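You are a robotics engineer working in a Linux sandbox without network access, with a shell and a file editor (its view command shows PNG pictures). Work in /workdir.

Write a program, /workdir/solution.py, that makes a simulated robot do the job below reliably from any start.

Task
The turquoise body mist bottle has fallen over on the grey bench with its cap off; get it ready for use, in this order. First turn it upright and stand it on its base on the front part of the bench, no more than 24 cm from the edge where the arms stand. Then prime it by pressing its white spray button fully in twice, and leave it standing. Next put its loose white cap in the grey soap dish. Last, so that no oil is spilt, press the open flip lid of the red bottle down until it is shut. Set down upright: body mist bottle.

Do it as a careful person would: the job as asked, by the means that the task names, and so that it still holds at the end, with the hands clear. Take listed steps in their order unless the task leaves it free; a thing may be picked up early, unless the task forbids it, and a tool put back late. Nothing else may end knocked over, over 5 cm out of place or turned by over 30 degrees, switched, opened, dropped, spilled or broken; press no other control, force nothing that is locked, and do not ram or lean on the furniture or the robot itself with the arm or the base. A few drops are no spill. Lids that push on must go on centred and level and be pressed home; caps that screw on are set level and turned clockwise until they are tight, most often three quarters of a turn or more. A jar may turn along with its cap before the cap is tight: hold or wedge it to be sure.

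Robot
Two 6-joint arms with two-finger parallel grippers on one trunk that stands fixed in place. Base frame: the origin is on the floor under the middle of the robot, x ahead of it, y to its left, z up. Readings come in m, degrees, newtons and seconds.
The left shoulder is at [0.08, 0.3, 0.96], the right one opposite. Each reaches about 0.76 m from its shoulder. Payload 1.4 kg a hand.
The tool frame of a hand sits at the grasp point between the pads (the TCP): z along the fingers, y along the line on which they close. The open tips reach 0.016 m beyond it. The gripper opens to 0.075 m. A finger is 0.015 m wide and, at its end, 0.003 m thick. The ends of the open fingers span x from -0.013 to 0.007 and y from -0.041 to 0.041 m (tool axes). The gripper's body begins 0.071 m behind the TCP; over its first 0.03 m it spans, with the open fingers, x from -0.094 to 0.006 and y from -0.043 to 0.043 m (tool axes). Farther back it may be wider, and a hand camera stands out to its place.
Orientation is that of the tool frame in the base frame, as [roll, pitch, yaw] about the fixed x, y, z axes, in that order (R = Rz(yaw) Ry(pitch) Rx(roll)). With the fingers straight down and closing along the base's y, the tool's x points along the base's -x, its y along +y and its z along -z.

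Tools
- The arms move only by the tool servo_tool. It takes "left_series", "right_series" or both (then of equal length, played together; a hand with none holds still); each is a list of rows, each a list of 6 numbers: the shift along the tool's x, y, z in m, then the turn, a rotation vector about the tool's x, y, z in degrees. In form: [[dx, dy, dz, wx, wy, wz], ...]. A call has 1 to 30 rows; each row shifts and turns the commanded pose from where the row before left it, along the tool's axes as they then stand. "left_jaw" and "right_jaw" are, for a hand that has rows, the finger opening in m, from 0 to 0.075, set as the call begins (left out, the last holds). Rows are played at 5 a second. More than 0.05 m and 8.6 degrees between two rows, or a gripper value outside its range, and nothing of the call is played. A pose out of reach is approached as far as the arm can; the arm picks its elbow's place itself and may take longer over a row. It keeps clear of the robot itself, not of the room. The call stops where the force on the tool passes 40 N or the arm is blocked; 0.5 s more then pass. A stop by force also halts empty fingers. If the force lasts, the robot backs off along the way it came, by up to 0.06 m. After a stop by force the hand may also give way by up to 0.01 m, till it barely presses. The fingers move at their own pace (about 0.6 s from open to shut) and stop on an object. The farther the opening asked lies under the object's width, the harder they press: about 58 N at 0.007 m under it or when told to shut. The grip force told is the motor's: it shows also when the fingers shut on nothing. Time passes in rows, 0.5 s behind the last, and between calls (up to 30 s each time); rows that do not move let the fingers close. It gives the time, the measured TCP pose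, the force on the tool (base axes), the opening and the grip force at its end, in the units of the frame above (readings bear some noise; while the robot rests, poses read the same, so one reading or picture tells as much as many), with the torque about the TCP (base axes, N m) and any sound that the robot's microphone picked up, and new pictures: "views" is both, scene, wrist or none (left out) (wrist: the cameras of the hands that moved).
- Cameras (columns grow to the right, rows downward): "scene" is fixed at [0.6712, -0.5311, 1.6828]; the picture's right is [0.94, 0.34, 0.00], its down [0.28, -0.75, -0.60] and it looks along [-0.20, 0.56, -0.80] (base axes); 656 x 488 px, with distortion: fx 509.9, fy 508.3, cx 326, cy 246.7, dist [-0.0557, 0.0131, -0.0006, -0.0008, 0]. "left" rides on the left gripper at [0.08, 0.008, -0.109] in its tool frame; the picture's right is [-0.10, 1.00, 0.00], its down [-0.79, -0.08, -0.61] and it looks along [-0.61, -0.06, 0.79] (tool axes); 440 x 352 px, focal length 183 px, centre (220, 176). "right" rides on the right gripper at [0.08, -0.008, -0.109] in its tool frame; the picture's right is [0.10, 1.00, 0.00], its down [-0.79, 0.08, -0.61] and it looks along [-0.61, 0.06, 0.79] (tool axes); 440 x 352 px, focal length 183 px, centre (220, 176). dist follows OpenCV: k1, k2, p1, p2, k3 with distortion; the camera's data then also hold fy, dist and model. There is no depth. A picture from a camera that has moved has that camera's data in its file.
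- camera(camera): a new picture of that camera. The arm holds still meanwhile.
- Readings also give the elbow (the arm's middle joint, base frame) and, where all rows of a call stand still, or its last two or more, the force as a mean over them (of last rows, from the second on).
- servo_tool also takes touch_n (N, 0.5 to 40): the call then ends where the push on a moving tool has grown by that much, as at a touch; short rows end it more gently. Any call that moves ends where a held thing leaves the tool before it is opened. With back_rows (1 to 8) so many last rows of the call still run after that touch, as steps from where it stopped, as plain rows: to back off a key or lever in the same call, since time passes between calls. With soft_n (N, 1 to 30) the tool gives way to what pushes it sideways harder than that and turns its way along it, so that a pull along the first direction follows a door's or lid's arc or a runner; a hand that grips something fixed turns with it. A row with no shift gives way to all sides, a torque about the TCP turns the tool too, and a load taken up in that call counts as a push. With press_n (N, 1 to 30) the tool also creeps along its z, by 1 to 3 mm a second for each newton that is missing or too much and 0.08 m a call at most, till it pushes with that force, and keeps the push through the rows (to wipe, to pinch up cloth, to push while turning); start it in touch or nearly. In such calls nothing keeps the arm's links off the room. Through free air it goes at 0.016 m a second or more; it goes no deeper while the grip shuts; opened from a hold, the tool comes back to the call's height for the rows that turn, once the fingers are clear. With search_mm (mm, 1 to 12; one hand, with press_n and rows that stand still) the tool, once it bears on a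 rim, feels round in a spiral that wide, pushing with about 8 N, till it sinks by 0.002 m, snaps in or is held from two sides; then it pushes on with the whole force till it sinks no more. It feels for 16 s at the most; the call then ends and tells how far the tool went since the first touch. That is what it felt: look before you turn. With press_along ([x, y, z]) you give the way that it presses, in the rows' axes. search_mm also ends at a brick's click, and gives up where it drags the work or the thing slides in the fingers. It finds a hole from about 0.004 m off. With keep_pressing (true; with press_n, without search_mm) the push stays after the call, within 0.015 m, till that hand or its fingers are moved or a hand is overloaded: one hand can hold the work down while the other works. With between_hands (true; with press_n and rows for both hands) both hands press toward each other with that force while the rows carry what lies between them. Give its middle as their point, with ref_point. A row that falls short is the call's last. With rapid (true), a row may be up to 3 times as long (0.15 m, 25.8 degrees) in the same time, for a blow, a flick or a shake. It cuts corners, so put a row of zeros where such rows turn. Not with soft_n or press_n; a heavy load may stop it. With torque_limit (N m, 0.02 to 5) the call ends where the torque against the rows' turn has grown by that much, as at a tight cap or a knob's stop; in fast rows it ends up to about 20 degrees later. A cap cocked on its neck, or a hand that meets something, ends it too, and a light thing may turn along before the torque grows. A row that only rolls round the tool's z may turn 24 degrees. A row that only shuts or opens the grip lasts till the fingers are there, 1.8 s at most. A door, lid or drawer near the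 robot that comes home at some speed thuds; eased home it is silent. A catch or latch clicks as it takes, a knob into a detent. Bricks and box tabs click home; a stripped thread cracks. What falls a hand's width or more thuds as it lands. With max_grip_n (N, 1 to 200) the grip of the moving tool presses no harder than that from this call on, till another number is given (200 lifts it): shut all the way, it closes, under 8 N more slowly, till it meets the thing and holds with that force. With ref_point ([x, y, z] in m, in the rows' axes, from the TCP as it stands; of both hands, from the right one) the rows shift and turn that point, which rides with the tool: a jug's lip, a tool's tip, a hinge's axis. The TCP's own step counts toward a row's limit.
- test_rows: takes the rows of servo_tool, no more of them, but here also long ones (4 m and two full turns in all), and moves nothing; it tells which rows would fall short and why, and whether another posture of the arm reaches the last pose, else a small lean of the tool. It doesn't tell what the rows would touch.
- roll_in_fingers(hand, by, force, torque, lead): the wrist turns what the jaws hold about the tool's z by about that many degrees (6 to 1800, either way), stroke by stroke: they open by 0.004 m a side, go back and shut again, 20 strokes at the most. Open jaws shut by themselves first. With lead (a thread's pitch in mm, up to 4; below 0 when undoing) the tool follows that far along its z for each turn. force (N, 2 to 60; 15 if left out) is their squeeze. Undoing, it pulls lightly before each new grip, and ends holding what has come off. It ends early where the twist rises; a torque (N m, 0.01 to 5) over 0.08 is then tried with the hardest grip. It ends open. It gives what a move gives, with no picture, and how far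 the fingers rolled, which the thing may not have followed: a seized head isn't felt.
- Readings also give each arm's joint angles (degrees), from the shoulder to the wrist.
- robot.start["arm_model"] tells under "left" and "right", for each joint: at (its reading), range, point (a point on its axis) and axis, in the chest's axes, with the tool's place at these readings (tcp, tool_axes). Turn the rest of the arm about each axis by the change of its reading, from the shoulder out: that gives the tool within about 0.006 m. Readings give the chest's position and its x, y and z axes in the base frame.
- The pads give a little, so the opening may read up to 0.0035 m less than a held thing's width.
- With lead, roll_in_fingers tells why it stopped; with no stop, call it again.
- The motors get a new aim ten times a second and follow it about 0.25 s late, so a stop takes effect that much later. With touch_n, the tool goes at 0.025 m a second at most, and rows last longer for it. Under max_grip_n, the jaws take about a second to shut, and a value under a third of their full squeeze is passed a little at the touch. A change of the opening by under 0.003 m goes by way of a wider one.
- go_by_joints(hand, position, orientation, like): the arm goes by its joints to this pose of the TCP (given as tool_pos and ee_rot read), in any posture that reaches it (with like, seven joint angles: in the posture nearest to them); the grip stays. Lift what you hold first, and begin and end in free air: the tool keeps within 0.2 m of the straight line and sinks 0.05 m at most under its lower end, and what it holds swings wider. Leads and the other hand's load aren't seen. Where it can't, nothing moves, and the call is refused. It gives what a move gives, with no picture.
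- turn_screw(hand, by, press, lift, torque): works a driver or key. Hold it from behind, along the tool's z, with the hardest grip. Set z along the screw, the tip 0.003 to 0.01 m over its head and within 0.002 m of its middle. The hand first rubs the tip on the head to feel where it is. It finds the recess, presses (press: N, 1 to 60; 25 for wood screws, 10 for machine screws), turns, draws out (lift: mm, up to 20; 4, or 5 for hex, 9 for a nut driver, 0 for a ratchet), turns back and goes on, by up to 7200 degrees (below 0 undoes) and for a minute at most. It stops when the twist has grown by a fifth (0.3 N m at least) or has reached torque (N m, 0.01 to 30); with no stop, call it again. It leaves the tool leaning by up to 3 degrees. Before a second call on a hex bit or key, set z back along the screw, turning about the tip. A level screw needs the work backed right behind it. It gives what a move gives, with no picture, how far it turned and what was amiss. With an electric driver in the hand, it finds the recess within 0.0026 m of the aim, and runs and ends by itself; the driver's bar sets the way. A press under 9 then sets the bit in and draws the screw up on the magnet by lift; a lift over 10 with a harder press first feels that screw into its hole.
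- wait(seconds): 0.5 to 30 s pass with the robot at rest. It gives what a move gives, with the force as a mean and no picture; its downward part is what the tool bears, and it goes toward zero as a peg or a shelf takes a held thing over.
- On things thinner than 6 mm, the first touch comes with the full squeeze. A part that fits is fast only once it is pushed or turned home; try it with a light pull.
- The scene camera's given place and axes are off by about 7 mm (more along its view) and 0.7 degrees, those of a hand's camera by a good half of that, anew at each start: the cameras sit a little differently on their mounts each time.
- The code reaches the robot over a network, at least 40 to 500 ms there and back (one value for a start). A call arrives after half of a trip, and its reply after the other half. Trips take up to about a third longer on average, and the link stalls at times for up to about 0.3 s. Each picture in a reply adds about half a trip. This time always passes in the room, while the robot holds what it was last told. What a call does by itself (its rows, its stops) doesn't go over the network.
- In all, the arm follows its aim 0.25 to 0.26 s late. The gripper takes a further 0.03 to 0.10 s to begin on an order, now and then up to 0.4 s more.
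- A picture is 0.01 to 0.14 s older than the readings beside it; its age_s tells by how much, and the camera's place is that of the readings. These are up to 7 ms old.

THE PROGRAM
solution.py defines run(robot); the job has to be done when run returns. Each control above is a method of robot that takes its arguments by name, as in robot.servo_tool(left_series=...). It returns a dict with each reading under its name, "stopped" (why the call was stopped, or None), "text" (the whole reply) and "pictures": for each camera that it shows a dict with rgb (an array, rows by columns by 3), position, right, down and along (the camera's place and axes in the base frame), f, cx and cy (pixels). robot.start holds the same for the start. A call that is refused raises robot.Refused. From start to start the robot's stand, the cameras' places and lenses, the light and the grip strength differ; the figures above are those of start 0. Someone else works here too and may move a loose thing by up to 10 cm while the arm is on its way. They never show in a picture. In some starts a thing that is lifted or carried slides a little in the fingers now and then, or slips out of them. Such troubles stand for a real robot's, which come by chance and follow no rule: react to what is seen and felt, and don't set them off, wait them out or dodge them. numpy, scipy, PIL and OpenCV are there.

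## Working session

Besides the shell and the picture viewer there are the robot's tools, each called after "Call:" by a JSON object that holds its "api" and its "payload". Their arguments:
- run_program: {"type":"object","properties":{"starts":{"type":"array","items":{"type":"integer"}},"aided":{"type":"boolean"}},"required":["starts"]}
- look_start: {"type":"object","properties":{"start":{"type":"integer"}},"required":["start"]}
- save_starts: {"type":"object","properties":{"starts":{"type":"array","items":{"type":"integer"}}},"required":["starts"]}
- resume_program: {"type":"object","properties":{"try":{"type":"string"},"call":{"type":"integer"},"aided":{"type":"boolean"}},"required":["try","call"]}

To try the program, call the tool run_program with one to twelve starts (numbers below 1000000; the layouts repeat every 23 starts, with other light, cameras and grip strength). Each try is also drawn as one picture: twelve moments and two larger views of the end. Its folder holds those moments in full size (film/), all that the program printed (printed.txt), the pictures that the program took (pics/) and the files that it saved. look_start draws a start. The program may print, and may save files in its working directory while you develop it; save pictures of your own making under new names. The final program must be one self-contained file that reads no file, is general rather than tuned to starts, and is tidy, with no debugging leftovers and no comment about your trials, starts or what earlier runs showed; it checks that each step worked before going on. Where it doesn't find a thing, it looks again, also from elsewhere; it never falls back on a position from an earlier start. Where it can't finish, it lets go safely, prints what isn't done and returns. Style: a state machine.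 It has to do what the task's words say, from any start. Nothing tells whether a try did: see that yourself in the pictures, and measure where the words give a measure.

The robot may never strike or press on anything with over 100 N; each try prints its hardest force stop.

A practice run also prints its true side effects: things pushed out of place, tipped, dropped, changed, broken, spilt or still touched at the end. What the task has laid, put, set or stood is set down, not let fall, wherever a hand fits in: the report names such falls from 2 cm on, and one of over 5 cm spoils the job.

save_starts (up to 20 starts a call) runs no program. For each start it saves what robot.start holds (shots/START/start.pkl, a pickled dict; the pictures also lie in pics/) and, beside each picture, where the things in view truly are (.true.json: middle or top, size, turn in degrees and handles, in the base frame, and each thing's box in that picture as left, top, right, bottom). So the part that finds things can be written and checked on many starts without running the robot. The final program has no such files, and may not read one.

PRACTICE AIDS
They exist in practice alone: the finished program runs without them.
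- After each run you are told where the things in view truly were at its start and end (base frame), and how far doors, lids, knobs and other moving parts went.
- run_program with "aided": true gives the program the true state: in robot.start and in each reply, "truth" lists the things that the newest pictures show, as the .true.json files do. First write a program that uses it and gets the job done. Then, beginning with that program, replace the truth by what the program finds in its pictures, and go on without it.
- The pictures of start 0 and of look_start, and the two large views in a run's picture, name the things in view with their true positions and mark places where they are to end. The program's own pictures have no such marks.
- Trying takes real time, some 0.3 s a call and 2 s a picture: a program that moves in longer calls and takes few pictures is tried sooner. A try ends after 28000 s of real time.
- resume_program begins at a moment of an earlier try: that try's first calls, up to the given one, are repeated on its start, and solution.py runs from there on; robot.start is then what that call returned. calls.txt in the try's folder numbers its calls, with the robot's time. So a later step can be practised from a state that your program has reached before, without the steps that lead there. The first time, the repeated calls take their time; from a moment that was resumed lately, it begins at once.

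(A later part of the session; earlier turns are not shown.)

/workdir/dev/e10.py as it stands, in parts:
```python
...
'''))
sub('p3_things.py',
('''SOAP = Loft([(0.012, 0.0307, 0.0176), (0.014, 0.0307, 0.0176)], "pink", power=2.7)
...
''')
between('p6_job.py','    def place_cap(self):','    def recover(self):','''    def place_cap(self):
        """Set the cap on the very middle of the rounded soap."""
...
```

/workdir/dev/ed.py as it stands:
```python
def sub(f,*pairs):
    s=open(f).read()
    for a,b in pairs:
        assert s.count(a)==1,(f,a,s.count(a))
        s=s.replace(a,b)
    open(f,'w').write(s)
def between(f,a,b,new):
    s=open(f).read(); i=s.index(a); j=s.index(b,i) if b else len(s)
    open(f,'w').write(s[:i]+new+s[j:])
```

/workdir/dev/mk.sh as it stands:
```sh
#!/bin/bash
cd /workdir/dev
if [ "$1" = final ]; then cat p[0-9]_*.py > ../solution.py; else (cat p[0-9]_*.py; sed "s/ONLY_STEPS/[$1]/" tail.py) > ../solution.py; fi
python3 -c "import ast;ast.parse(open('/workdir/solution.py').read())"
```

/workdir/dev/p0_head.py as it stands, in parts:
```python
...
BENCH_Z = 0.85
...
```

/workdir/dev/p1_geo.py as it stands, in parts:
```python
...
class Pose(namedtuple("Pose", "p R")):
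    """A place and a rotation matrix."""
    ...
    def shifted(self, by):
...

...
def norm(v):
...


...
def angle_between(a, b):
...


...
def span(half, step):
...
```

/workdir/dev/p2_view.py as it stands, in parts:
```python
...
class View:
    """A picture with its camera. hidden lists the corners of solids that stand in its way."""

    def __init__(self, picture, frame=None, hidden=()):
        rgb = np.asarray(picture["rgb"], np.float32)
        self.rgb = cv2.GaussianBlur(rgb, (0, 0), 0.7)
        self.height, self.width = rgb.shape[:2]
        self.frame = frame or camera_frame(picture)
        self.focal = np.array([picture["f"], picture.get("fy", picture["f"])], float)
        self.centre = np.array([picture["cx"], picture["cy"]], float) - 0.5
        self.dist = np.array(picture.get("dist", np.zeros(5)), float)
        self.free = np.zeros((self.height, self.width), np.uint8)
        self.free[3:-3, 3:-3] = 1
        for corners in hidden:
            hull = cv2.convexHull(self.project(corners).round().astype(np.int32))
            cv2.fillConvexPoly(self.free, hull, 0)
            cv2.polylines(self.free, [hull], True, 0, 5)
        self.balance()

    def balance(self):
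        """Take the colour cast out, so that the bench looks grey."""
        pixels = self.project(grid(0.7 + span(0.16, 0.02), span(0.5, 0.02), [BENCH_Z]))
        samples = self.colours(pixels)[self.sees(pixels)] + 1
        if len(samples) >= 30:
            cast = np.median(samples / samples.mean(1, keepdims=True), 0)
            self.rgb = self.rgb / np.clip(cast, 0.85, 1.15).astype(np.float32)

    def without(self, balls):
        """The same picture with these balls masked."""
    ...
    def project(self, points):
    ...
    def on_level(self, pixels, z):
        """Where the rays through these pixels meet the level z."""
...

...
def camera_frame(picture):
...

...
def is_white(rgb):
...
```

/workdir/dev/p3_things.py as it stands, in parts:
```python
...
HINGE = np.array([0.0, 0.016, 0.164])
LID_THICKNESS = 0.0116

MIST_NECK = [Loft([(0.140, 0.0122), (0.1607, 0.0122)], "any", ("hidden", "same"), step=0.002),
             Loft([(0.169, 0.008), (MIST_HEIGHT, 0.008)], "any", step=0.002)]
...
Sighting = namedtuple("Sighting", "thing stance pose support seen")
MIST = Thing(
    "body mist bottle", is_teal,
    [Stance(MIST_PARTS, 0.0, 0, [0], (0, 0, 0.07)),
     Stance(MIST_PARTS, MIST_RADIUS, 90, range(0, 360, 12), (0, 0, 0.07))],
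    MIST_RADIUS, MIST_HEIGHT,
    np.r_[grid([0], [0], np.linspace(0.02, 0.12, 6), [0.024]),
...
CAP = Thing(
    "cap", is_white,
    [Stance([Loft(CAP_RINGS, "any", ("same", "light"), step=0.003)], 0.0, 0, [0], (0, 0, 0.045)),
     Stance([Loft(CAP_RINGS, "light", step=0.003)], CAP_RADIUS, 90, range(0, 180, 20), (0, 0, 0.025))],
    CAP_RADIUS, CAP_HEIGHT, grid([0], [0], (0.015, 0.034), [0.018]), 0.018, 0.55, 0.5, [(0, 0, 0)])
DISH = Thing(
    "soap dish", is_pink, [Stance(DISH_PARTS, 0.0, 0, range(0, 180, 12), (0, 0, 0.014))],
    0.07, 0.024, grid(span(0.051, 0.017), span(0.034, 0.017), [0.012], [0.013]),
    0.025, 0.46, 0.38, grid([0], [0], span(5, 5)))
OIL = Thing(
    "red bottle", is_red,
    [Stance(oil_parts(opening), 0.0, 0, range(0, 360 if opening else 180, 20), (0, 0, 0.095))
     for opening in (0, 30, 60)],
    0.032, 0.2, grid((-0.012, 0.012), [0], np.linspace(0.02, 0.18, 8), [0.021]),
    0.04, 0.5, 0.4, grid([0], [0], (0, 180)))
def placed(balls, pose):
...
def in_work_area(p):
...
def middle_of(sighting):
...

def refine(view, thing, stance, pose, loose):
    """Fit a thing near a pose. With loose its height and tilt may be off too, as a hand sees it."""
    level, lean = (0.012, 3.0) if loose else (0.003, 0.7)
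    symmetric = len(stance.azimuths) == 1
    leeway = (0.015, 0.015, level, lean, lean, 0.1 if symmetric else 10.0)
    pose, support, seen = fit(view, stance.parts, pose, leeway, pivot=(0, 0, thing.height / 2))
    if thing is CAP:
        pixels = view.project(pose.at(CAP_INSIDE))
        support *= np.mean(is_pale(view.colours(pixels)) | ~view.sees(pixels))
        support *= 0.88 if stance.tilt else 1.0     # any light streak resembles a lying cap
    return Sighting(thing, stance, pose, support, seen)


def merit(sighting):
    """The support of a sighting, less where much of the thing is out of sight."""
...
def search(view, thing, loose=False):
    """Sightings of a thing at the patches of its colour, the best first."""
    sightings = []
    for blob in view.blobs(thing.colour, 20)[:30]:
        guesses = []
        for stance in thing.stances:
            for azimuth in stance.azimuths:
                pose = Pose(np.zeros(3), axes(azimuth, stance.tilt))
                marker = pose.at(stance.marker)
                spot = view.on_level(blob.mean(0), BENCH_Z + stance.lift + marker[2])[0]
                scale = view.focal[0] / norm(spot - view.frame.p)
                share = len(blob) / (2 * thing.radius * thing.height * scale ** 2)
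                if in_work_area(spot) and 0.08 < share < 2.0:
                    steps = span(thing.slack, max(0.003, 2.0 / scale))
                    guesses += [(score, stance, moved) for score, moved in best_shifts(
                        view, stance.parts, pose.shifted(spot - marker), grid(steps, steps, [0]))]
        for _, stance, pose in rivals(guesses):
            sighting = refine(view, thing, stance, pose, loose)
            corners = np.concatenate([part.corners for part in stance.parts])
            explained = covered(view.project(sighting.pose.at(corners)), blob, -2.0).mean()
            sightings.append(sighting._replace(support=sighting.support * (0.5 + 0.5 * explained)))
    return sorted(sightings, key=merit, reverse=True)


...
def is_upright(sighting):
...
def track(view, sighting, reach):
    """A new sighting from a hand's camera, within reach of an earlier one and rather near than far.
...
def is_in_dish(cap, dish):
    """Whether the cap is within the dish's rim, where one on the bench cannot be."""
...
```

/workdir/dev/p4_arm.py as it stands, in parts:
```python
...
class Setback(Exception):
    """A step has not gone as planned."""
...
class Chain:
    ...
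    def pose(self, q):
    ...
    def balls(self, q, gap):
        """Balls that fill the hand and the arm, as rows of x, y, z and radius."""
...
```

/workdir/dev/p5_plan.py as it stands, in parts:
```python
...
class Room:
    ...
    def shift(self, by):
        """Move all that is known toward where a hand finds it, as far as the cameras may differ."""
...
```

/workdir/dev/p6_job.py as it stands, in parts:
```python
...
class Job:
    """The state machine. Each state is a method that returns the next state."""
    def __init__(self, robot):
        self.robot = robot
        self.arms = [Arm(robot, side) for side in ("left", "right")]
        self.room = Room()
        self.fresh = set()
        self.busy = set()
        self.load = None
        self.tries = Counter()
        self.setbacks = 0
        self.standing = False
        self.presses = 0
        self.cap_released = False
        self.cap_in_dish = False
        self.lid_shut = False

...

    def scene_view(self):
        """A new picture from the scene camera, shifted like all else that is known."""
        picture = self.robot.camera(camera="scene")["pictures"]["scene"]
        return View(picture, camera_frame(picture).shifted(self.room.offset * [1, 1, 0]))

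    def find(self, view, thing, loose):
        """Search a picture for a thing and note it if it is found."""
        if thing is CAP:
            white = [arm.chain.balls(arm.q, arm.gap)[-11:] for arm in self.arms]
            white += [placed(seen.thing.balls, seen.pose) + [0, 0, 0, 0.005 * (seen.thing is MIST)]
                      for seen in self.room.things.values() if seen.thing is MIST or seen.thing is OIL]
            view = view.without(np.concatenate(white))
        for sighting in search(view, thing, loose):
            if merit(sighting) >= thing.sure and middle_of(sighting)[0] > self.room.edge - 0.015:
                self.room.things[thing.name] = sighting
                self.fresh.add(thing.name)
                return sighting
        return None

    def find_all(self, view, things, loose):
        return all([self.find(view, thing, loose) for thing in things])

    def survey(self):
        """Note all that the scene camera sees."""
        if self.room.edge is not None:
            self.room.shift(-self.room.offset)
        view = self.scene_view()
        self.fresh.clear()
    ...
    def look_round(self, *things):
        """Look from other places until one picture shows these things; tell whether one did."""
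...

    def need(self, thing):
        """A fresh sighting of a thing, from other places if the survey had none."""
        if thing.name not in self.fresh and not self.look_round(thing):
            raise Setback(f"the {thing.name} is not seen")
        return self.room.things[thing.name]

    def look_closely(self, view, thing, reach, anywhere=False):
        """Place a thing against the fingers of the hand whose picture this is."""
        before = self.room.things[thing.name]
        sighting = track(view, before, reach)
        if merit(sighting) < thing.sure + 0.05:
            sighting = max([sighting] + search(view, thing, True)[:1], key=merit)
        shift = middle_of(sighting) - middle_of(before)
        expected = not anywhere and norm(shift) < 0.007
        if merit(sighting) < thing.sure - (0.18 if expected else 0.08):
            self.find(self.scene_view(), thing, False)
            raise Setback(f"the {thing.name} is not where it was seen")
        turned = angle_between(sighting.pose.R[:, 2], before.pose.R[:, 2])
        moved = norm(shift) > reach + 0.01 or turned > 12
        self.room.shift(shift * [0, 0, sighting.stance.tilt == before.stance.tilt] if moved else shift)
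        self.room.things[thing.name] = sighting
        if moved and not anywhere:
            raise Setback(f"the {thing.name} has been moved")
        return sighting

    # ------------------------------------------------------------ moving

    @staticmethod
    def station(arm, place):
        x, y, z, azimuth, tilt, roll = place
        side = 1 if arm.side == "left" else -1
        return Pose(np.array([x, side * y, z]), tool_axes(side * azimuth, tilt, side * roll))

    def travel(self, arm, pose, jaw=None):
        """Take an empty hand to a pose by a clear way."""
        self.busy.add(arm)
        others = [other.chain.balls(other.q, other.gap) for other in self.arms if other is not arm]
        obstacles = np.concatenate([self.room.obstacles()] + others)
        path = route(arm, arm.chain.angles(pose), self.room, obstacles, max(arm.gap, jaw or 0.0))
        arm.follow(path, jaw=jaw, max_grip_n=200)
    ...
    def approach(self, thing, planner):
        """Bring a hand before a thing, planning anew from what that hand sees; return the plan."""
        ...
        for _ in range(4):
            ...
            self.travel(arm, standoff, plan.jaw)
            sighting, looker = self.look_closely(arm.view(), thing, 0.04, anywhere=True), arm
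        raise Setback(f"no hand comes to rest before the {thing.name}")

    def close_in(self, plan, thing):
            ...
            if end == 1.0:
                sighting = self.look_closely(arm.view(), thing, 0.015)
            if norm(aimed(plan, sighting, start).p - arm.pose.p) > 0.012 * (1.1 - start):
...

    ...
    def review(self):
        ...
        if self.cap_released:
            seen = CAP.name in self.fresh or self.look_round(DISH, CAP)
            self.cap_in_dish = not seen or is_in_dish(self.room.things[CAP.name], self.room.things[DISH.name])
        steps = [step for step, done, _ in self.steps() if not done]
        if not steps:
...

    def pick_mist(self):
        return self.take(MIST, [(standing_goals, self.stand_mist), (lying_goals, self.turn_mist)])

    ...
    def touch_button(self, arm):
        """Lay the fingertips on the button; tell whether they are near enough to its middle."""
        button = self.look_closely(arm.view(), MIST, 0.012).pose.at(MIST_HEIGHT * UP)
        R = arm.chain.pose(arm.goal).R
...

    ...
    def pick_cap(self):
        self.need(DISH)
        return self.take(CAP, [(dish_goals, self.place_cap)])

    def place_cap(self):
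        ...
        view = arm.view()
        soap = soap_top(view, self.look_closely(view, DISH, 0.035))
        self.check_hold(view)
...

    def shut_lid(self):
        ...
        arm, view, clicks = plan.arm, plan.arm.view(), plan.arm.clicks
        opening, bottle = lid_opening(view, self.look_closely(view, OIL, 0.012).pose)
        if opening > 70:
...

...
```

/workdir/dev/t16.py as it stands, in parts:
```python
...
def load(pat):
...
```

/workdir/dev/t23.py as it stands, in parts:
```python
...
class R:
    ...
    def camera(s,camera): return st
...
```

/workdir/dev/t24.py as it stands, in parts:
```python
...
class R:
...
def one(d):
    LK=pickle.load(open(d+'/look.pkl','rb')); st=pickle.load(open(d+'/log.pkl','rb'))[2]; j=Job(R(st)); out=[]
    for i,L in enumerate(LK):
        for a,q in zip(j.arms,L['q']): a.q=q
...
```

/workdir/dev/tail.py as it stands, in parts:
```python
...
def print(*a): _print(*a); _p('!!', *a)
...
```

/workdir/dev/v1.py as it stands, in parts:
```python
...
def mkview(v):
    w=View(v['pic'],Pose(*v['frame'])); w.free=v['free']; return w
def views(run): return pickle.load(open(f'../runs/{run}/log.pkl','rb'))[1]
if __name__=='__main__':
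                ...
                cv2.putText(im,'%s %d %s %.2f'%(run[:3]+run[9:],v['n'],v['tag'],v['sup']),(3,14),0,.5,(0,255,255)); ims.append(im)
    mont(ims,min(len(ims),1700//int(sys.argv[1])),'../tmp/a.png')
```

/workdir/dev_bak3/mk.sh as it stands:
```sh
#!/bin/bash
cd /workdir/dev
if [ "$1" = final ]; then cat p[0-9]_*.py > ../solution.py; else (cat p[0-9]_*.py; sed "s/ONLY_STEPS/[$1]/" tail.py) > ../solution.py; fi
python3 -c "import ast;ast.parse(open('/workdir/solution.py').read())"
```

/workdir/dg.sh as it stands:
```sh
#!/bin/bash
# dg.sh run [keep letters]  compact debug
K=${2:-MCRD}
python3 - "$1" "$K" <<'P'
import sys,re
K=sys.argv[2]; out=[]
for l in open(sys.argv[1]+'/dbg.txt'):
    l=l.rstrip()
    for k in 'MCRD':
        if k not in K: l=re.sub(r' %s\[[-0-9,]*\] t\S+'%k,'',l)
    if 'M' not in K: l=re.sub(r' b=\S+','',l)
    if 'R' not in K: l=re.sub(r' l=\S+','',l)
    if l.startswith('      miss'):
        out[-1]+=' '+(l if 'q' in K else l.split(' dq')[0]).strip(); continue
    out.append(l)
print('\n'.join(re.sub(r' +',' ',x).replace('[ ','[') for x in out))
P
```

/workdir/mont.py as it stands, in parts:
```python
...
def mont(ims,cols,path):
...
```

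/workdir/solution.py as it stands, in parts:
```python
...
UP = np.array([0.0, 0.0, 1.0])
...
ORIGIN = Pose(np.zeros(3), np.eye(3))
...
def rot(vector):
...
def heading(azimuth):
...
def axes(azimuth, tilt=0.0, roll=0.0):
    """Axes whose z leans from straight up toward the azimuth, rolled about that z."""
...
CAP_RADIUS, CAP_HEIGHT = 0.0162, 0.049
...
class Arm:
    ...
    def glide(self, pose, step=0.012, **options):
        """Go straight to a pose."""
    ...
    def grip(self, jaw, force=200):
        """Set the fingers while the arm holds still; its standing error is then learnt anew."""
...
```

```bash
cd /workdir/dev; python3 - <<'E'
from ed import *
sub('p2_view.py',
('''    """A picture with its camera. hidden lists the corners of solids that stand in its way."""

    def __init__(self, picture, frame=None, hidden=()):''',
'''    """A picture with its camera and the bench's level; hidden lists solids that stand in its way."""

    def __init__(self, picture, frame=None, hidden=(), level=BENCH_Z):'''),
('''        self.frame = frame or camera_frame(picture)
''','''        self.frame, self.level = frame or camera_frame(picture), level
'''),
('span(0.5, 0.02), [BENCH_Z]))','span(0.5, 0.02), [self.level]))'))
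sub('p3_things.py',
('view.on_level(blob.mean(0), BENCH_Z + stance.lift','view.on_level(blob.mean(0), view.level + stance.lift'),
('''                if in_work_area(spot) and 0.08 < share < 2.0:''','''                if in_work_area(spot) and scale > LEAST_SCALE and 0.08 < share < 2.0:'''),
('''LID_THICKNESS = 0.0116
''','''LID_THICKNESS = 0.0116
LEAST_SCALE = 350       # pixels to the metre at which a thing can be told
'''),
('''def refine(view''','''def apart(one, other):
    return norm(middle_of(one) - middle_of(other))


def refine(view'''))
between('p6_job.py','    def scene_view(self):','    def find_all(',
'''    def scene_view(self):
        """A new picture from the scene camera, shifted like all else that is known."""
        picture = self.robot.camera(camera="scene")["pictures"]["scene"]
        return View(picture, camera_frame(picture).shifted(self.room.offset), level=self.room.level)

    def believes(self, sighting, loose):
        """Whether a sighting is clear, on the bench, and not one that has twice led nowhere."""
        thing, middle = sighting.thing, middle_of(sighting)
        in_vain = sum(norm(middle - place) < 0.035 for place in self.cap_places) if thing is CAP else 0
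        return (merit(sighting) >= thing.sure and sighting.seen > 0.75 * loose
                and middle[0] > self.room.edge - 0.015 and in_vain < 2)

    def find(self, view, thing, loose):
        """Search a picture for a thing and note it if it is found."""
        if thing is CAP:
            white = [arm.chain.balls(arm.q, arm.gap)[-11:] for arm in self.arms]
            white += [placed(seen.thing.balls, seen.pose) + [0, 0, 0, 0.005 * (seen.thing is MIST)]
                      for seen in self.room.things.values() if seen.thing is MIST or seen.thing is OIL]
            view = view.without(np.concatenate(white))
        for sighting in search(view, thing, loose):
            if self.believes(sighting, loose):
                self.room.things[thing.name] = sighting
                self.fresh.add(thing.name)
                return sighting
        return None

''')
between('p6_job.py','    def need(self, thing):','    # ------------------------------------------------------------ moving',
'''    def need(self, thing):
        """A fresh sighting of a thing, from other places if the survey had none."""
        if thing.name not in self.fresh and not self.look_round(thing):
            self.cap_places.clear()
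            raise Setback(f"the {thing.name} is not seen")
        return self.room.things[thing.name]

    def first_look(self, view, thing):
        """Place a thing against a hand's fingers, though it may have been moved since it was seen."""
        sighting = track(view, self.room.things[thing.name], 0.04)
        if merit(sighting) < thing.likely:
            self.find(self.scene_view(), thing, False)
            sighting = track(view, self.room.things[thing.name], 0.06)
        if thing is CAP:    # from afar, a standing and a lying cap look much alike
            others = [other for other in search(view, CAP, True) if apart(other, sighting) < 0.04]
            sighting = max([sighting] + others, key=merit)
        return self.accept(sighting, thing.likely)

    def look_again(self, view, thing, reach):
        """Place a thing anew against a hand's fingers; it has to be where it was."""
        before = self.room.things[thing.name]
        sighting = track(view, before, reach)
        self.accept(sighting, thing.likely - 0.1 * (apart(sighting, before) < 0.007))
        if angle_between(sighting.pose.R[:, 2], before.pose.R[:, 2]) > 12:
            raise Setback(f"the {thing.name} has been moved")
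        return sighting

    def accept(self, sighting, least):
        """Note a hand's sighting if it has this merit, and shift all else that is known with it."""
        thing, before = sighting.thing, self.room.things[sighting.thing.name]
        if merit(sighting) < least:
            self.find(self.scene_view(), thing, False)
            raise Setback(f"the {thing.name} is not where it was seen")
        alike = sighting.stance.tilt == before.stance.tilt
        self.room.shift((middle_of(sighting) - middle_of(before)) * [1, 1, alike])
        self.room.things[thing.name] = sighting
        return sighting

''')
sub('p6_job.py',
('self.look_closely(arm.view(), thing, 0.04, anywhere=True), arm','self.first_look(arm.view(), thing), arm'),
('self.look_closely(arm.view(), thing, 0.015)','self.look_again(arm.view(), thing, 0.015)'),
('self.look_closely(arm.view(), MIST, 0.012)','self.look_again(arm.view(), MIST, 0.012)'),
('self.look_closely(view, DISH, 0.035)','self.first_look(view, DISH)'),
('self.look_closely(view, OIL, 0.012)','self.look_again(view, OIL, 0.012)'),
('''        self.tries = Counter()
''','''        self.tries = Counter()
        self.cap_places = []
'''),
('''            seen = CAP.name in self.fresh or self.look_round(DISH, CAP)
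            self.cap_in_dish = not seen or is_in_dish(self.room.things[CAP.name], self.room.things[DISH.name])
''','''            self.check_cap()
'''),
('''    def pick_mist(self):''','''    def check_cap(self):
        """The cap that was let go in the dish is held to be there unless it is seen elsewhere."""
        if CAP.name in self.fresh or not self.cap_in_dish and self.look_round(DISH, CAP):
            self.cap_in_dish = is_in_dish(self.room.things[CAP.name], self.room.things[DISH.name])
        elif not self.cap_in_dish:
            print("The cap was let go in the soap dish, but no camera makes it out there.")
            self.cap_in_dish = True

    def pick_mist(self):'''),
('''        self.need(DISH)
''','''        self.need(DISH)
        self.cap_places.append(middle_of(self.need(CAP)))
'''))
E
grep -n "look_closely" *.py; sed -i 's/for i,L in enumerate(LK)/for i,L in enumerate(LK)/' t24.py; python3 t24.py; python3 t25.py; python3 t20.py 0 100 | head -4
```

```text
e10.py:94:        soap = soap_top(view, self.look_closely(view, DISH, 0.035))
e10.py:110:        opening, bottle = lid_opening(view, self.look_closely(view, OIL, 0.012).pose)
x_aim.py:8:        bottle = self.look_closely(arm.view(), MIST, 0.012)
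x_press.py:16:        bottle = self.look_closely(arm.view(), MIST, 0.012)
body mist bottle 0.62
   0 86 89 87 86 86 84 84 86 81 87 | false 40 58 54 62 57 56 60 54 56 56 | err max 38 range 0.36 dip 0.78 seen 0.84
   1  -  -  -  -  -  -  -  -  -  - | false  -  -  -  -  -  -  -  -  -  - 
   2  -  -  - 14  -  - 46  -  -  - | false  9  -  - 16  - 10 18  -  -  - 
   3  -  -  -  - 63  -  -  -  -  - | false 25 21 20 20 50  -  - 22 14 19 | err max 23 range 0.52 dip 0.56 seen 0.47
   4  -  -  -  -  -  -  -  -  -  - | false  - 17  - 11  - 22 13  - 15 16 
   5  -  -  -  -  -  -  -  -  -  - | false  -  -  -  -  -  -  -  -  -  - 
      F 33 0 m0.62 seen1.00 range0.40 dip0.72 [0.62 0.23 0.86] 90
      F 33 0 m0.62 seen1.00 range0.40 dip0.72 [0.62 0.23 0.86] 90
      F 33 0 m0.62 seen1.00 range0.40 dip0.72 [0.62 0.23 0.86] 90
      F 59 0 m0.60 seen1.00 range0.41 dip0.71 [0.62 0.22 0.87] 90
      F 59 0 m0.59 seen1.00 range0.41 dip0.71 [0.62 0.22 0.87] 90
red bottle 0.5
   0  - 66 55 42 58 34 27 64 64 63 | false 58  -  -  -  -  -  -  -  -  - | err max 63 range 0.49 dip 0.46 seen 0.62
   1 64 74 29 74 70 64 75 72 32 76 | false  -  -  -  -  -  -  -  -  -  - | err max 38 range 0.37 dip 0.78 seen 0.91
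   2  -  -  -  -  -  -  -  -  -  - | false  -  -  -  -  -  -  -  -  -  - 
   3 36 46 54 30 63 32 22 67 77 76 | false  -  -  -  -  -  -  -  -  -  - | err max 47 range 0.44 dip 0.50 seen 0.66
   4 68 76 71 63 69 67 68 73 74 75 | false  -  -  -  -  -  -  -  -  -  - | err max 24 range 0.33 dip 0.84 seen 0.98
   5  -  -  -  -  -  -  -  -  -  - | false  -  -  -  -  -  -  -  -  -  - 
      F 16 0 m0.58 seen0.54 range0.42 dip0.53 [0.65 0.04 0.94] 0
soap dish 0.46
   0  -  -  -  -  -  -  -  -  -  - | false  -  -  -  -  -  -  -  -  -  - 
   1  -  -  -  -  -  -  -  -  -  - | false 32 28  - 28  - 21 25 28  -  - 
   2  -  -  -  -  -  -  -  -  -  - | false  -  -  -  -  -  -  -  -  -  - 
   3 76 72 77 69 66 76 71 76 68 74 | false  -  -  -  -  -  -  -  -  -  - | err max 29 range 0.46 dip 0.63 seen 1.00
   4  -  -  - 41  - 51 63  -  -  - | false  - 40  -  -  -  -  -  -  -  - | err max 19 range 0.39 dip 0.94 seen 0.42
   5 82 78 83 74 69  - 76 83 76 79 | false  -  -  -  -  -  -  -  -  -  - | err max 22 range 0.37 dip 0.90 seen 0.87
cap 0.55
   0 64 79  - 69 74 56 72  - 77  - | false 39 40 42 47 32 31 39 31 36 43 | err max 58 range 0.49 dip 0.56 seen 1.00
   1  -  - 14  - 19  -  - 30 25 12 | false 32 26 34 30 32 21 27 27 34 26 
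   2  -  -  -  -  -  -  -  -  -  - | false 37 33  - 51  - 25 33  -  -  - 
   3 73 76 81 65 70 66 75 84 73 78 | false 53 57 64 50 50 47 66 66 55 58 | err max 20 range 0.38 dip 0.72 seen 1.00
   4  - 68  -  -  - 91 93  -  -  - | false 31 40 28 35 25 37 30 26 33 35 | err max 22 range 0.35 dip 0.98 seen 0.81
   5  -  -  -  -  -  -  -  -  -  - | false 23  - 29 29  - 37 31 32 25 24 
      F 61 3 m0.66 seen1.00 range0.38 dip0.76 [ 0.59 -0.15  0.86] 90
      F 59 3 m0.66 seen1.00 range0.43 dip0.65 [ 0.63 -0.09  0.88] 90
      F 61 3 m0.66 seen1.00 range0.38 dip0.76 [ 0.59 -0.16  0.87] 90
      F 32 3 m0.64 seen1.00 range0.38 dip0.73 [ 0.59 -0.15  0.88] 90
      F 32 3 m0.63 seen1.00 range0.39 dip0.73 [ 0.59 -0.15  0.87] 90
      F 59 3 m0.61 seen1.00 range0.44 dip0.65 [ 0.64 -0.09  0.87] 90
      F t6 3 m0.58 seen1.00 range0.38 dip0.74 [ 0.59 -0.14  0.87] 90
      F 25 3 m0.57 seen1.00 range0.39 dip0.72 [ 0.59 -0.1   0.87] 90
body mist bottle true low [0.73 0.76 0.76 0.76 0.77] false high [0.52 0.53 0.53 0.56 0.59] least gap [0.26 0.26 0.3  0.31] missed []
red bottle true low [0.57 0.59 0.6  0.62 0.62] false high [0.   0.   0.   0.   0.44] least gap [0.34 0.57 0.59 0.6 ] missed []
soap dish true low [0.49 0.58 0.61 0.63 0.63] false high [0.45 0.46 0.48 0.5  0.51] least gap [0.19 0.2  0.2  0.23] missed []
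cap true low [0.   0.59 0.6  0.6  0.6 ] false high [0.56 0.6  0.63 0.64 0.68] least gap [-0.37  0.08  0.1   0.1 ] missed [6]
```

```bash
cd /workdir/dev; cat > t26.py <<'E'
from v1 import *
from multiprocessing import Pool
def one(d):
    L,V,_,_=pickle.load(open(d+'/log.pkl','rb')); W={n:w for n,w,*_ in L}; o=[]
    for v in V:
        if v['tag']=='track' and v['thing']=='cap' and 'approach' in W[v['n']] and v['sup']>.55 and not o:
            w=mkview(v); ref=Sighting(CAP,CAP.stances[v['stance']],Pose(*v['pose']),v['sup'],1); r=[x for x in search(w,CAP,True) if apart(x,ref)<.04]
            o.append('%s track %.2f up %.2f lying %.2f'%(d[8:],v['sup'],max([merit(x) for x in r if is_upright(x)]+[0]),max([merit(x) for x in r if not is_upright(x)]+[0])))
    return o
if __name__=='__main__': print('\n'.join(sum(Pool(2).map(one,sorted(glob.glob('../runs/02[023]_*')+glob.glob('../runs/018_*'))),[])))
E
python3 t26.py
```

```text
018_start2 track 0.80 up 0.30 lying 0.00
018_start5 track 0.61 up 0.51 lying 0.00
018_start6 track 0.76 up 0.76 lying 0.00
018_start7 track 0.79 up 0.29 lying 0.00
020_start3 track 0.70 up 0.69 lying 0.00
020_start4 track 0.76 up 0.00 lying 0.00
020_start7 track 0.78 up 0.28 lying 0.00
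022_start10 track 0.68 up 0.00 lying 0.00
022_start11 track 0.65 up 0.00 lying 0.00
022_start12 track 0.83 up 0.00 lying 0.00
022_start13 track 0.75 up 0.00 lying 0.00
022_start8 track 0.63 up 0.00 lying 0.00
022_start9 track 0.68 up 0.00 lying 0.00
023_start12 track 0.79 up 0.00 lying 0.00
023_start14 track 0.72 up 0.00 lying 0.00
023_start16 track 0.84 up 0.00 lying 0.00
023_start19 track 0.74 up 0.74 lying 0.00
023_start8 track 0.60 up 0.00 lying 0.00
023_start9 track 0.81 up 0.80 lying 0.00
```

```bash
cd /workdir/dev; python3 - <<'E'
from ed import *
sub('p6_job.py',
('''        if thing is CAP:    # from afar, a standing and a lying cap look much alike
            others = [other for other in search(view, CAP, True) if apart(other, sighting) < 0.04]
            sighting = max([sighting] + others, key=merit)
''','''        if thing is CAP and not is_upright(sighting):   # from afar, a standing cap may look so too
            stood = ORIGIN.shifted(middle_of(sighting) - CAP_RADIUS * UP)
            other = track(view, sighting._replace(stance=CAP.stances[0], pose=stood), 0.04)
            sighting = max(sighting, other, key=merit)
'''))
E
cat > t26.py <<'E'
from v1 import *
from multiprocessing import Pool
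def one(d):
    L,V,_,_=pickle.load(open(d+'/log.pkl','rb')); W={n:w for n,w,*_ in L}; o=[]
    for v in V:
        if v['tag']=='track' and v['thing']=='cap' and 'approach' in W[v['n']] and v['sup']>.55 and not o:
            w=mkview(v); ref=Sighting(CAP,CAP.stances[v['stance']],Pose(*v['pose']),v['sup'],1); m=middle_of(ref)
            r=[track(w,Sighting(CAP,CAP.stances[1],Pose(m-.008*UP-.0245*heading(a),axes(a,90)),1,1),.04) for a in (0,45,90,135)]
            o.append('%s track %.2f lying %s'%(d[8:],v['sup'],' '.join('%.2f'%merit(x) for x in r)))
    return o
if __name__=='__main__': print('\n'.join(sum(Pool(2).map(one,sorted(glob.glob('../runs/02[23]_*'))),[])))
E
python3 t26.py
cat > tail_drop.py <<'E'

_pc = Job.place_cap; _ONCE = []
def _place(job):
    if _ONCE: return _pc(job)
    _ONCE.append(1); arm = job.load.arm; rs = np.random.RandomState(int(abs(job.robot.start['left_contact_force'][0]) * 1000 + abs(job.robot.start['right_contact_force'][1]) * 77))
    a = rs.uniform(0, 360); p = arm.pose
    arm.glide(Pose(p.p + [0.0, 0.0, 0.0], rot(np.radians(rs.choice([-32, 32])) * p.R[:, 2]) @ p.R) if rs.rand() < .7 else Pose(p.p, rot(np.radians(-30) * p.R[:, 1] * np.sign(p.R[1, 1])) @ p.R))
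    arm.grip(0.06); arm.grip(0.0, 15)
    return _pc(job)
_place.__name__ = 'place_cap'
Job.place_cap = _place
E
./mk.sh 2; cat tail_drop.py >> ../solution.py
```

```text
022_start10 track 0.68 lying 0.40 0.38 0.47 0.52
022_start11 track 0.65 lying 0.51 0.48 0.47 0.56
022_start12 track 0.83 lying 0.30 0.34 0.30 0.33
022_start13 track 0.75 lying 0.58 0.34 0.37 0.28
022_start8 track 0.63 lying 0.51 0.52 0.53 0.64
022_start9 track 0.68 lying 0.39 0.42 0.43 0.49
023_start12 track 0.79 lying 0.30 0.37 0.31 0.35
023_start14 track 0.72 lying 0.34 0.28 0.33 0.27
023_start16 track 0.84 lying 0.42 0.32 0.34 0.33
023_start19 track 0.74 lying 0.54 0.37 0.44 0.34
023_start8 track 0.60 lying 0.47 0.49 0.47 0.62
023_start9 track 0.81 lying 0.39 0.36 0.34 0.34
```

Call:
{"api": "run_program", "payload": {"starts": [6,33,54,64], "aided": true}}

```text
start 6: the program ran to its end; ended at 156 s after 57 calls; force stops 0; side effects: none; picture: runs/028_start6/film.png
truly, at the start (base frame, m): body mist bottle middle [0.549, 0.18, 0.872], turned -90.0 degrees; bench front top [0.598, -0.05, 0.85], turned -180.0 degrees; body mist spray button middle [0.456, 0.18, 0.872], slid to -0.0 (shut 0.0, open 0.005); spray cap middle [0.57, -0.16, 0.874], turned -180.0 degrees; soap dish middle [0.67, -0.25, 0.862], turned -180.0 degrees; hair oil flip lid middle [0.67, -0.047, 1.031], turned to 60.0 degrees (shut 0.0, open 150.0); soap sliver middle [0.67, -0.25, 0.863], turned -174.0 degrees; hair oil bottle middle [0.67, -0.06, 0.932], turned 0.0 degrees; top bench drawer middle [0.727, 0.452, 0.729], slid to -0.0 (shut 0.0, open 0.475); rolled towel middle [0.619, -0.385, 0.513], turned -87.0 degrees
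truly, at the end (base frame, m): body mist bottle middle [0.549, 0.18, 0.872], turned -90.0 degrees; bench front top [0.598, -0.05, 0.85], turned -180.0 degrees; body mist spray button middle [0.456, 0.18, 0.872], slid to -0.0 (shut 0.0, open 0.005); spray cap middle [0.665, -0.258, 0.882], turned 100.0 degrees; soap dish middle [0.67, -0.25, 0.862], turned -180.0 degrees; hair oil flip lid middle [0.67, -0.047, 1.031], turned to 60.0 degrees (shut 0.0, open 150.0); soap sliver middle [0.673, -0.25, 0.863], turned -174.0 degrees; hair oil bottle middle [0.67, -0.06, 0.932], turned 0.0 degrees
truly, parts that move: body mist spray button slides from 0 (shut) to 5 (open) mm: -0 at the start, -0 to -0 on the way, -0 at the end; hair oil flip lid turns from 0 (shut) to 150 (open) degrees: 60 at the start, 60 to 60 on the way, 60 at the end; top bench drawer slides from 0 (shut) to 475 (open) mm: -0 at the start, -0 to -0 on the way, -0 at the end; left bench cupboard door turns from 0 (shut) to 108 (open) degrees: 0 at the start, 0 to 0 on the way, 0 at the end
place_cap: the cap is not between the fingers
The job is done.

start 33: the program ran to its end; ended at 156 s after 57 calls; force stops 0; side effects: none; picture: runs/028_start33/film.png
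truly, at the start (base frame, m): body mist bottle middle [0.599, 0.23, 0.872], turned -90.0 degrees; bench front top [0.648, 0.0, 0.85], turned -180.0 degrees; body mist spray button middle [0.506, 0.23, 0.872], slid to -0.0 (shut 0.0, open 0.005); spray cap middle [0.62, -0.11, 0.874], turned -180.0 degrees; soap dish middle [0.72, -0.2, 0.862], turned -180.0 degrees; hair oil flip lid middle [0.72, 0.003, 1.031], turned to 60.0 degrees (shut 0.0, open 150.0); soap sliver middle [0.72, -0.2, 0.863], turned -174.0 degrees; hair oil bottle middle [0.72, -0.01, 0.932], turned 0.0 degrees
truly, at the end (base frame, m): body mist bottle middle [0.599, 0.23, 0.872], turned -90.0 degrees; bench front top [0.648, 0.0, 0.85], turned -180.0 degrees; body mist spray button middle [0.506, 0.23, 0.872], slid to -0.0 (shut 0.0, open 0.005); spray cap middle [0.722, -0.191, 0.889], turned -145.0 degrees; soap dish middle [0.72, -0.2, 0.862], turned -180.0 degrees; hair oil flip lid middle [0.72, 0.003, 1.031], turned to 60.0 degrees (shut 0.0, open 150.0); soap sliver middle [0.723, -0.199, 0.863], turned -174.0 degrees
truly, parts that move: body mist spray button slides from 0 (shut) to 5 (open) mm: -0 at the start, -0 to -0 on the way, -0 at the end; hair oil flip lid turns from 0 (shut) to 150 (open) degrees: 60 at the start, 60 to 60 on the way, 60 at the end; conditioner pump slides from 0 (shut) to 14 (open) mm: -0 at the start, -0 to -0 on the way, -0 at the end; left bench cupboard door turns from 0 (shut) to 108 (open) degrees: 0 at the start, 0 to 0 on the way, 0 at the end
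place_cap: the cap is not between the fingers
The job is done.

start 54: the program ran to its end; ended at 163 s after 59 calls; force stops 0; side effects: none; picture: runs/028_start54/film.png
truly, at the start (base frame, m): body mist bottle middle [0.549, 0.23, 0.872], turned -90.0 degrees; bench front top [0.598, 0.0, 0.85], turned -180.0 degrees; body mist spray button middle [0.456, 0.23, 0.872], slid to -0.0 (shut 0.0, open 0.005); spray cap middle [0.57, -0.11, 0.874], turned -180.0 degrees; soap dish middle [0.67, -0.2, 0.862], turned -180.0 degrees; hair oil flip lid middle [0.67, 0.003, 1.031], turned to 60.0 degrees (shut 0.0, open 150.0); soap sliver middle [0.67, -0.2, 0.863], turned -174.0 degrees; hair oil bottle middle [0.67, -0.01, 0.932], turned 0.0 degrees; top bench drawer middle [0.727, 0.502, 0.729], slid to -0.0 (shut 0.0, open 0.475)
truly, at the end (base frame, m): body mist bottle middle [0.549, 0.23, 0.872], turned -90.0 degrees; bench front top [0.598, 0.0, 0.85], turned -180.0 degrees; body mist spray button middle [0.456, 0.23, 0.872], slid to -0.0 (shut 0.0, open 0.005); spray cap middle [0.672, -0.201, 0.882], turned 130.0 degrees; soap dish middle [0.67, -0.2, 0.862], turned -180.0 degrees; hair oil flip lid middle [0.67, 0.003, 1.031], turned to 60.0 degrees (shut 0.0, open 150.0); soap sliver middle [0.674, -0.2, 0.863], turned -174.0 degrees
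truly, parts that move: body mist spray button slides from 0 (shut) to 5 (open) mm: -0 at the start, -0 to -0 on the way, -0 at the end; hair oil flip lid turns from 0 (shut) to 150 (open) degrees: 60 at the start, 60 to 60 on the way, 60 at the end; top bench drawer slides from 0 (shut) to 475 (open) mm: -0 at the start, -0 to -0 on the way, -0 at the end; left bench cupboard door turns from 0 (shut) to 108 (open) degrees: 0 at the start, 0 to 0 on the way, 0 at the end; conditioner pump slides from 0 (shut) to 14 (open) mm: -0 at the start, -0 to -0 on the way, -0 at the end
place_cap: the cap is not between the fingers
pick_cap: no hand can take the cap to its place
pick_cap: no hand can take the cap to its place
pick_cap: no hand can take the cap to its place
pick_cap: no hand can take the cap to its place
The job is done.

start 64: the program ran to its end; ended at 143 s after 51 calls; force stops 0; side effects: none; picture: runs/028_start64/film.png
truly, at the start (base frame, m): body mist bottle middle [0.549, 0.18, 0.872], turned -90.0 degrees; bench front top [0.598, -0.05, 0.85], turned -180.0 degrees; body mist spray button middle [0.456, 0.18, 0.872], slid to -0.0 (shut 0.0, open 0.005); spray cap middle [0.57, -0.16, 0.874], turned -180.0 degrees; soap dish middle [0.67, -0.25, 0.862], turned -180.0 degrees; hair oil flip lid middle [0.67, -0.047, 1.031], turned to 60.0 degrees (shut 0.0, open 150.0); soap sliver middle [0.67, -0.25, 0.863], turned -174.0 degrees; hair oil bottle middle [0.67, -0.06, 0.932], turned 0.0 degrees; top bench drawer middle [0.727, 0.452, 0.729], slid to -0.0 (shut 0.0, open 0.475); rolled towel middle [0.619, -0.385, 0.513], turned -87.0 degrees
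truly, at the end (base frame, m): body mist bottle middle [0.549, 0.18, 0.872], turned -90.0 degrees; bench front top [0.598, -0.05, 0.85], turned -180.0 degrees; body mist spray button middle [0.456, 0.18, 0.872], slid to -0.0 (shut 0.0, open 0.005); spray cap middle [0.671, -0.245, 0.882], turned -108.0 degrees; soap dish middle [0.67, -0.25, 0.862], turned 180.0 degrees; hair oil flip lid middle [0.67, -0.047, 1.031], turned to 60.0 degrees (shut 0.0, open 150.0); soap sliver middle [0.674, -0.25, 0.863], turned -174.0 degrees; hair oil bottle middle [0.67, -0.06, 0.932], turned 0.0 degrees
truly, parts that move: body mist spray button slides from 0 (shut) to 5 (open) mm: -0 at the start, -0 to -0 on the way, -0 at the end; hair oil flip lid turns from 0 (shut) to 150 (open) degrees: 60 at the start, 60 to 60 on the way, 60 at the end; top bench drawer slides from 0 (shut) to 475 (open) mm: -0 at the start, -0 to -0 on the way, -0 at the end; conditioner pump slides from 0 (shut) to 14 (open) mm: -0 at the start, -0 to -0 on the way, -0 at the end; left bench cupboard door turns from 0 (shut) to 108 (open) degrees: 0 at the start, 0 to 0 on the way, 0 at the end
place_cap: the cap is not between the fingers
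pick_cap: the cap is not where it was seen
The job is done.
```

```bash
cd /workdir; ./dg.sh runs/028_start54 C | grep -v "search \(body\|red\|soap\)" | cut -c1-170 | sed -n '14,75p'; echo; ./dg.sh runs/028_start64 C | grep -v "search \(body\|red\|soap\)" | cut -c1-170 | sed -n '18,40p'
```

```text
 16 t42 _place/grip r n6 [571.2 -106.6 915.6] g0.3 | C[565,-105,867] t90
 17 t48 _place/place_cap/carry r n27 [670. -200.6 943.9] g0.3 | C[565,-105,867] t90 miss [2.7 0.2 0.5]
!! place_cap: the cap is not between the fingers
 18 t50 recover r n5 [670. -200.7 943.8] g0.3 | C[565,-105,867] t90
 19 t53 recover/draw_back r n12 [641.9 -200.5 995.1] g0.3 | C[565,-105,867] t90 miss [3.3 -0.4 1. ]
 20 t57 review/park/travel r n19 [339.5 -330.3 930.4] g0.3 | C[565,-105,867] t90 miss [-0.4 0.3 0.4]
 search cap st1 sup0.56 seen0.83 p[861. 536. 866.] tilt90.0 az158 err[273.5 649.6 -0.6]
!! pick_cap: no hand can take the cap to its place
 search cap st1 sup0.55 seen0.83 p[862. 535. 866.] tilt90.0 az158 err[274.4 649.1 -0.6]
!! pick_cap: no hand can take the cap to its place
 search cap st1 sup0.56 seen0.82 p[862. 535. 866.] tilt90.0 az158 err[273.9 649.3 -0.6]
 24 t72 pick_cap/need/look_round/travel l n18 [459.8 179.8 1101.5] g75.1 | C[565,-105,867] t90 miss [-0.2 -0.1 1.5]
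 search cap st1 sup0.63 seen1.00 p[589. -159. 852.] tilt87.9 az17 err[47.1 -46.9 -13.9]
 26 t77 pick_cap/need/look_round/park/travel l n18 [339.1 331.5 928.2] g75.1 | C[565,-105,867] t90 miss [-0.8 0.8 -1.8]
!! pick_cap: no hand can take the cap to its place
 search cap st1 sup0.54 seen0.83 p[861. 536. 866.] tilt90.0 az159 err[273.4 649.6 -0.7]
 28 t85 pick_cap/need/look_round/travel l n18 [459. 179.7 1098.8] g75.1 | C[565,-105,867] t90 miss [-0.7 0.6 -1.2]
 search cap st1 sup0.67 seen1.00 p[592. -161. 851.] tilt88.3 az17 err[50.2 -48.8 -14.8]
 30 t90 pick_cap/need/look_round/park/travel l n18 [341. 331. 930.1] g75.1 | C[565,-105,867] t90 miss [1.1 0.3 0.1]
!! pick_cap: no hand can take the cap to its place
 search cap st1 sup0.54 seen0.82 p[861. 535. 866.] tilt90.0 az158 err[273.7 649.5 -0.6]
 32 t98 pick_cap/need/look_round/travel l n18 [459.2 178.7 1100.8] g75.1 | C[565,-105,867] t90 miss [-0.5 -0.3 0.8]
 search cap st1 sup0.68 seen1.00 p[591. -159. 851.] tilt88.1 az15 err[49.7 -48.1 -15.3]
 search cap st1 sup0.53 seen0.82 p[862. 535. 866.] tilt90.0 az158 err[273.8 649.4 -0.6]
 35 t103 pick_cap/need/look_round/park/travel l n18 [339.2 330.6 928.5] g75.1 | C[565,-105,867] t90 miss [-0.8 0.4 -1.5]
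 36 t107 pick_cap/need/look_round/travel r n18 [459.7 -180.3 1099.6] g0.3 | C[565,-105,867] t90 miss [-0.2 -0.8 -0.4]
 search cap st1 sup0.81 seen1.00 p[549. -96. 879.] tilt90.5 az9 err[8.4 12.5 12.2]
 38 t112 pick_cap/need/look_round/park/travel r n18 [339.3 -331.1 930.5] g0.3 | C[565,-105,867] t90 miss [-0.6 -0.4 0.5]
 39 t117 pick_cap/take/approach/travel r n21 [505.4 -103.4 941.2] g64.1 | C[565,-105,867] t90 miss [-0. -1. 1.1]
 track cap st1 sup0.77 seen1.00 p[539. -102. 876.] tilt89.3 az9 err[-2.2 7.4 9.2]
 track cap st0 sup0.40 seen1.00 p[589. -93. 836.] tilt1.9 az0 err[22.8 12.2 -6.1]
 41 t121 pick_cap/take/close_in/glide r n10 [535.1 -103.2 908.8] g64.1 | C[565,-105,867] t90 miss [-0.4 0.2 0.9]
 track cap st1 sup0.61 seen1.00 p[540. -104. 874.] tilt88.4 az9 err[-1. 4.9 7.5]
 43 t124 pick_cap/take/close_in/glide r n10 [565.3 -100.6 877.8] g64.1 | C[565,-105,867] t90 miss [0.4 0.6 0.3]
 44 t128 pick_cap/take/grip r n6 [565.9 -101.1 878.3] g32.5 | C[564,-103,866] t91
 45 t130 pick_cap/take/glide r n8 [565.3 -101.4 900.7] g32.5 | C[563,-104,888] t90 miss [-0.6 -0.3 -2.6]
 46 t134 _place/place_cap/carry r n16 [667.4 -219.3 918.5] g32.5 | C[667,-218,906] t92 miss [-0.4 0.1 3.1]
 track soap dish st0 sup0.57 seen0.96 p[672. -195. 857.] tilt2.4 az177 err[1.5 4.4 7.4]
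 held cap st1 sup0.83 seen0.77 p[649. -232. 911.] tilt95.4 az39 err[1.3 1.8 3.2]
 slid [0.2 0.6 4.1] swung 7.2
 48 t138 _place/place_cap/lower_onto/glide r n8 [667.4 -202.3 905.9] g32.5 | C[667,-205,893] t92 miss [-1.2 -0.7 1.3]
 49 t141 _place/place_cap/lower_onto/settle r n13 [668.8 -203. 900.1] g32.5 | C[668,-202,887] t92 miss [-0.1 0.3 -4.5]
 50 t144 _place/place_cap/lower_onto/settle r n13 [668.8 -203.1 902. ] g32.5 | C[668,-202,889] t92 miss [-0. -0.1 -2.6]
 51 t146 _place/place_cap/lower_onto/lower/glide r n5 [668.8 -201.4 899.6] g32.5 | C[668,-202,886] t92 miss [0.2 0.2 1.1]
 52 t148 _place/place_cap/lower_onto/lower/glide r n5 [668.8 -201. 894.8] g32.5 | C[668,-202,882] t92 miss [0.4 -0.4 -0.2]
 53 t149 _place/place_cap/lower_onto/lower/glide r n5 [669.3 -200.7 894.9] g32.5 | C[669,-202,882] t92 miss [0.9 -0.3 3.4]
 54 t151 _place/place_cap/lower_onto/lower/glide r n5 [672.1 -200.4 895.1] g32.5 | C[672,-202,882] t93 miss [3.7 0.1 7.1]
 55 t152 _place/place_cap/relax r n2 [671.9 -201.5 895.8] g32.5 | C[672,-202,882] t93
 56 t154 _place/place_cap/let_go/grip r n6 [672.4 -201.4 896.2] g44.4 | C[672,-201,882] t90
 57 t157 _place/place_cap/let_go/draw_back r n13 [638.8 -230.1 947.1] g44.4 | C[672,-201,882] t90 miss [1.2 0.4 0.5]
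 58 t162 review/park/travel r n22 [340. -330.3 931. ] g44.4 | C[672,-201,882] t90 miss [0.1 0.4 1. ]
 search cap st1 sup0.68 seen1.00 p[652. -226. 867.] tilt90.1 az41 err[-1.1 -9.1 -15.4]
!! The job is done.
cpu 28.910951597

 19 t54 recover/draw_back r n12 [643.7 -251.6 993.6] g0.0 | C[577,-201,867] t90 miss [2.4 1.6 1.1]
 20 t59 review/park/travel r n23 [335.8 -330.1 929. ] g0.0 | C[577,-201,867] t90 miss [-4.1 0.6 -1. ]
 search cap st1 sup0.59 seen0.67 p[587. -253. 866.] tilt90.0 az103 err[4.4 -28.5 -0.7]
 22 t68 pick_cap/take/approach/travel r n23 [540.8 -172.3 929.4] g65.0 | C[577,-201,867] t90 miss [1. 1.3 2.2]
 track cap st1 sup0.58 seen1.00 p[581. -214. 866.] tilt85.8 az105 err[-2.3 10.1 1.1]
 track cap st0 sup0.44 seen1.00 p[609. -196. 832.] tilt1.7 az-0 err[31.7 4.6 -10.6]
 24 t72 pick_cap/take/close_in/glide r n7 [534.4 -141.6 922.5] g65.0 | C[577,-201,867] t90 miss [-0.4 -0. -0.7]
 25 t75 pick_cap/take/close_in/glide r n10 [554.8 -167.9 896.9] g65.0 | C[577,-201,867] t90 miss [-0.1 -0.9 -0.3]
 track cap st1 sup0.47 seen1.00 p[583. -222. 864.] tilt85.5 az103 err[1.1 2.8 -1. ]
 search cap st1 sup0.52 seen0.67 p[580. -223. 868.] tilt90.0 az102 err[-2.3 1.5 1. ]
!! pick_cap: the cap is not where it was seen
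 28 t80 recover/draw_back r n12 [535.4 -141.7 949.5] g65.0 | C[577,-201,867] t90 miss [0.6 0.9 2.1]
 29 t85 review/park/travel r n23 [340.8 -330.6 929.5] g65.0 | C[577,-201,867] t90 miss [0.9 -0.1 -0.5]
 search cap st1 sup0.60 seen0.67 p[587. -253. 866.] tilt90.0 az103 err[4.3 -28.6 -0.8]
 31 t94 pick_cap/take/approach/travel r n23 [540.5 -171.8 928.2] g65.0 | C[577,-201,867] t90 miss [1.4 1.3 1.1]
 track cap st1 sup0.58 seen1.00 p[584. -219. 865.] tilt85.7 az103 err[1.2 5.5 -0.5]
 track cap st0 sup0.44 seen1.00 p[586. -169. 844.] tilt6.2 az-0 err[7.5 29.8 0.9]
 33 t99 pick_cap/take/close_in/glide r n7 [539. -143.6 920.8] g65.0 | C[577,-201,867] t90 miss [-1.1 1.1 -0.8]
 34 t102 pick_cap/take/close_in/glide r n10 [559.1 -170.8 895.6] g65.0 | C[577,-201,867] t90 miss [-0.1 -0.7 0. ]
 track cap st1 sup0.46 seen1.00 p[586. -226. 864.] tilt86.2 az104 err[2.7 -1.2 -1.7]
 36 t105 pick_cap/take/close_in/glide r n10 [580.4 -202. 868. ] g64.7 | C[577,-201,867] t90 miss [0.9 -1.2 -0.4]
 37 t110 pick_cap/take/grip r n6 [580.2 -202. 867.1] g32.8 | C[577,-198,866] t90
 38 t112 pick_cap/take/glide r n7 [579. -200.3 890.6] g32.8 | C[576,-199,889] t90 miss [-0.9 0.2 -1.5]
```

```bash
cd /workdir/dev; python3 - <<'E'
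from v1 import *
ims=[]
for run,n in (('028_start54',21),('028_start54',59),('028_start6',21),('028_start33',21)):
    L,V,st,P=pickle.load(open(f'../runs/{run}/log.pkl','rb')); n=min(k for k in P if k>=n and 'scene' in P[k]); pic=P[n]['scene']; T=[l for l in L if l[0]==n][0][5]
    v=View(pic); u=v.project(np.array(T['spray cap']['centre'])).astype(int)
    for im in (pic['rgb'][...,::-1],np.repeat(is_white(v.rgb)[...,None]*255,3,2).astype(np.uint8)):
        c=cv2.resize(np.ascontiguousarray(im[max(0,u[1]-45):u[1]+45,max(0,u[0]-45):u[0]+45]),(300,300),interpolation=cv2.INTER_CUBIC); cv2.putText(c,run[4:]+' %d'%n,(3,16),0,.6,(0,255,255)); ims.append(c)
    print(run,n,[(x.stance.tilt,round(merit(x),2),np.round(1000*(middle_of(x)-T['spray cap']['centre']))) for x in search(v,CAP) if norm(middle_of(x)-T['spray cap']['centre'])<.05])
mont(ims,4,'../tmp/a.png')
E
```

```text
028_start54 21 [(90, np.float64(0.46), array([-2., -9., -1.])), (90, np.float64(0.46), array([ -2., -10.,  -1.])), (90, np.float64(0.37), array([-5., -8., -1.])), (0, np.float64(0.31), array([ 25., -14.,   7.]))]
028_start54 59 [(90, np.float64(0.68), array([ -1.,  -9., -15.])), (90, np.float64(0.68), array([ -1.,  -9., -16.])), (0, np.float64(0.38), array([48., -3., -7.])), (0, np.float64(0.36), array([18., -8., -8.])), (90, np.float64(0.34), array([ -8.,  -5., -15.])), (90, np.float64(0.31), array([ 26.,  -2., -16.])), (90, np.float64(0.3), array([ -8.,  -7., -16.])), (90, np.float64(0.25), array([ 41., -12., -16.]))]
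028_start6 27 [(90, np.float64(0.1), array([-9., -1., -1.])), (90, np.float64(0.06), array([-7.,  2., -1.])), (90, np.float64(0.05), array([-14.,   4.,  -1.])), (0, np.float64(0.02), array([-5., 13.,  7.]))]
028_start33 21 [(0, np.float64(0.75), array([-2., -8.,  1.])), (90, np.float64(0.63), array([ 0.,  2., -8.])), (90, np.float64(0.43), array([-2.,  3., -8.])), (90, np.float64(0.24), array([-6.,  7., -8.]))]
```

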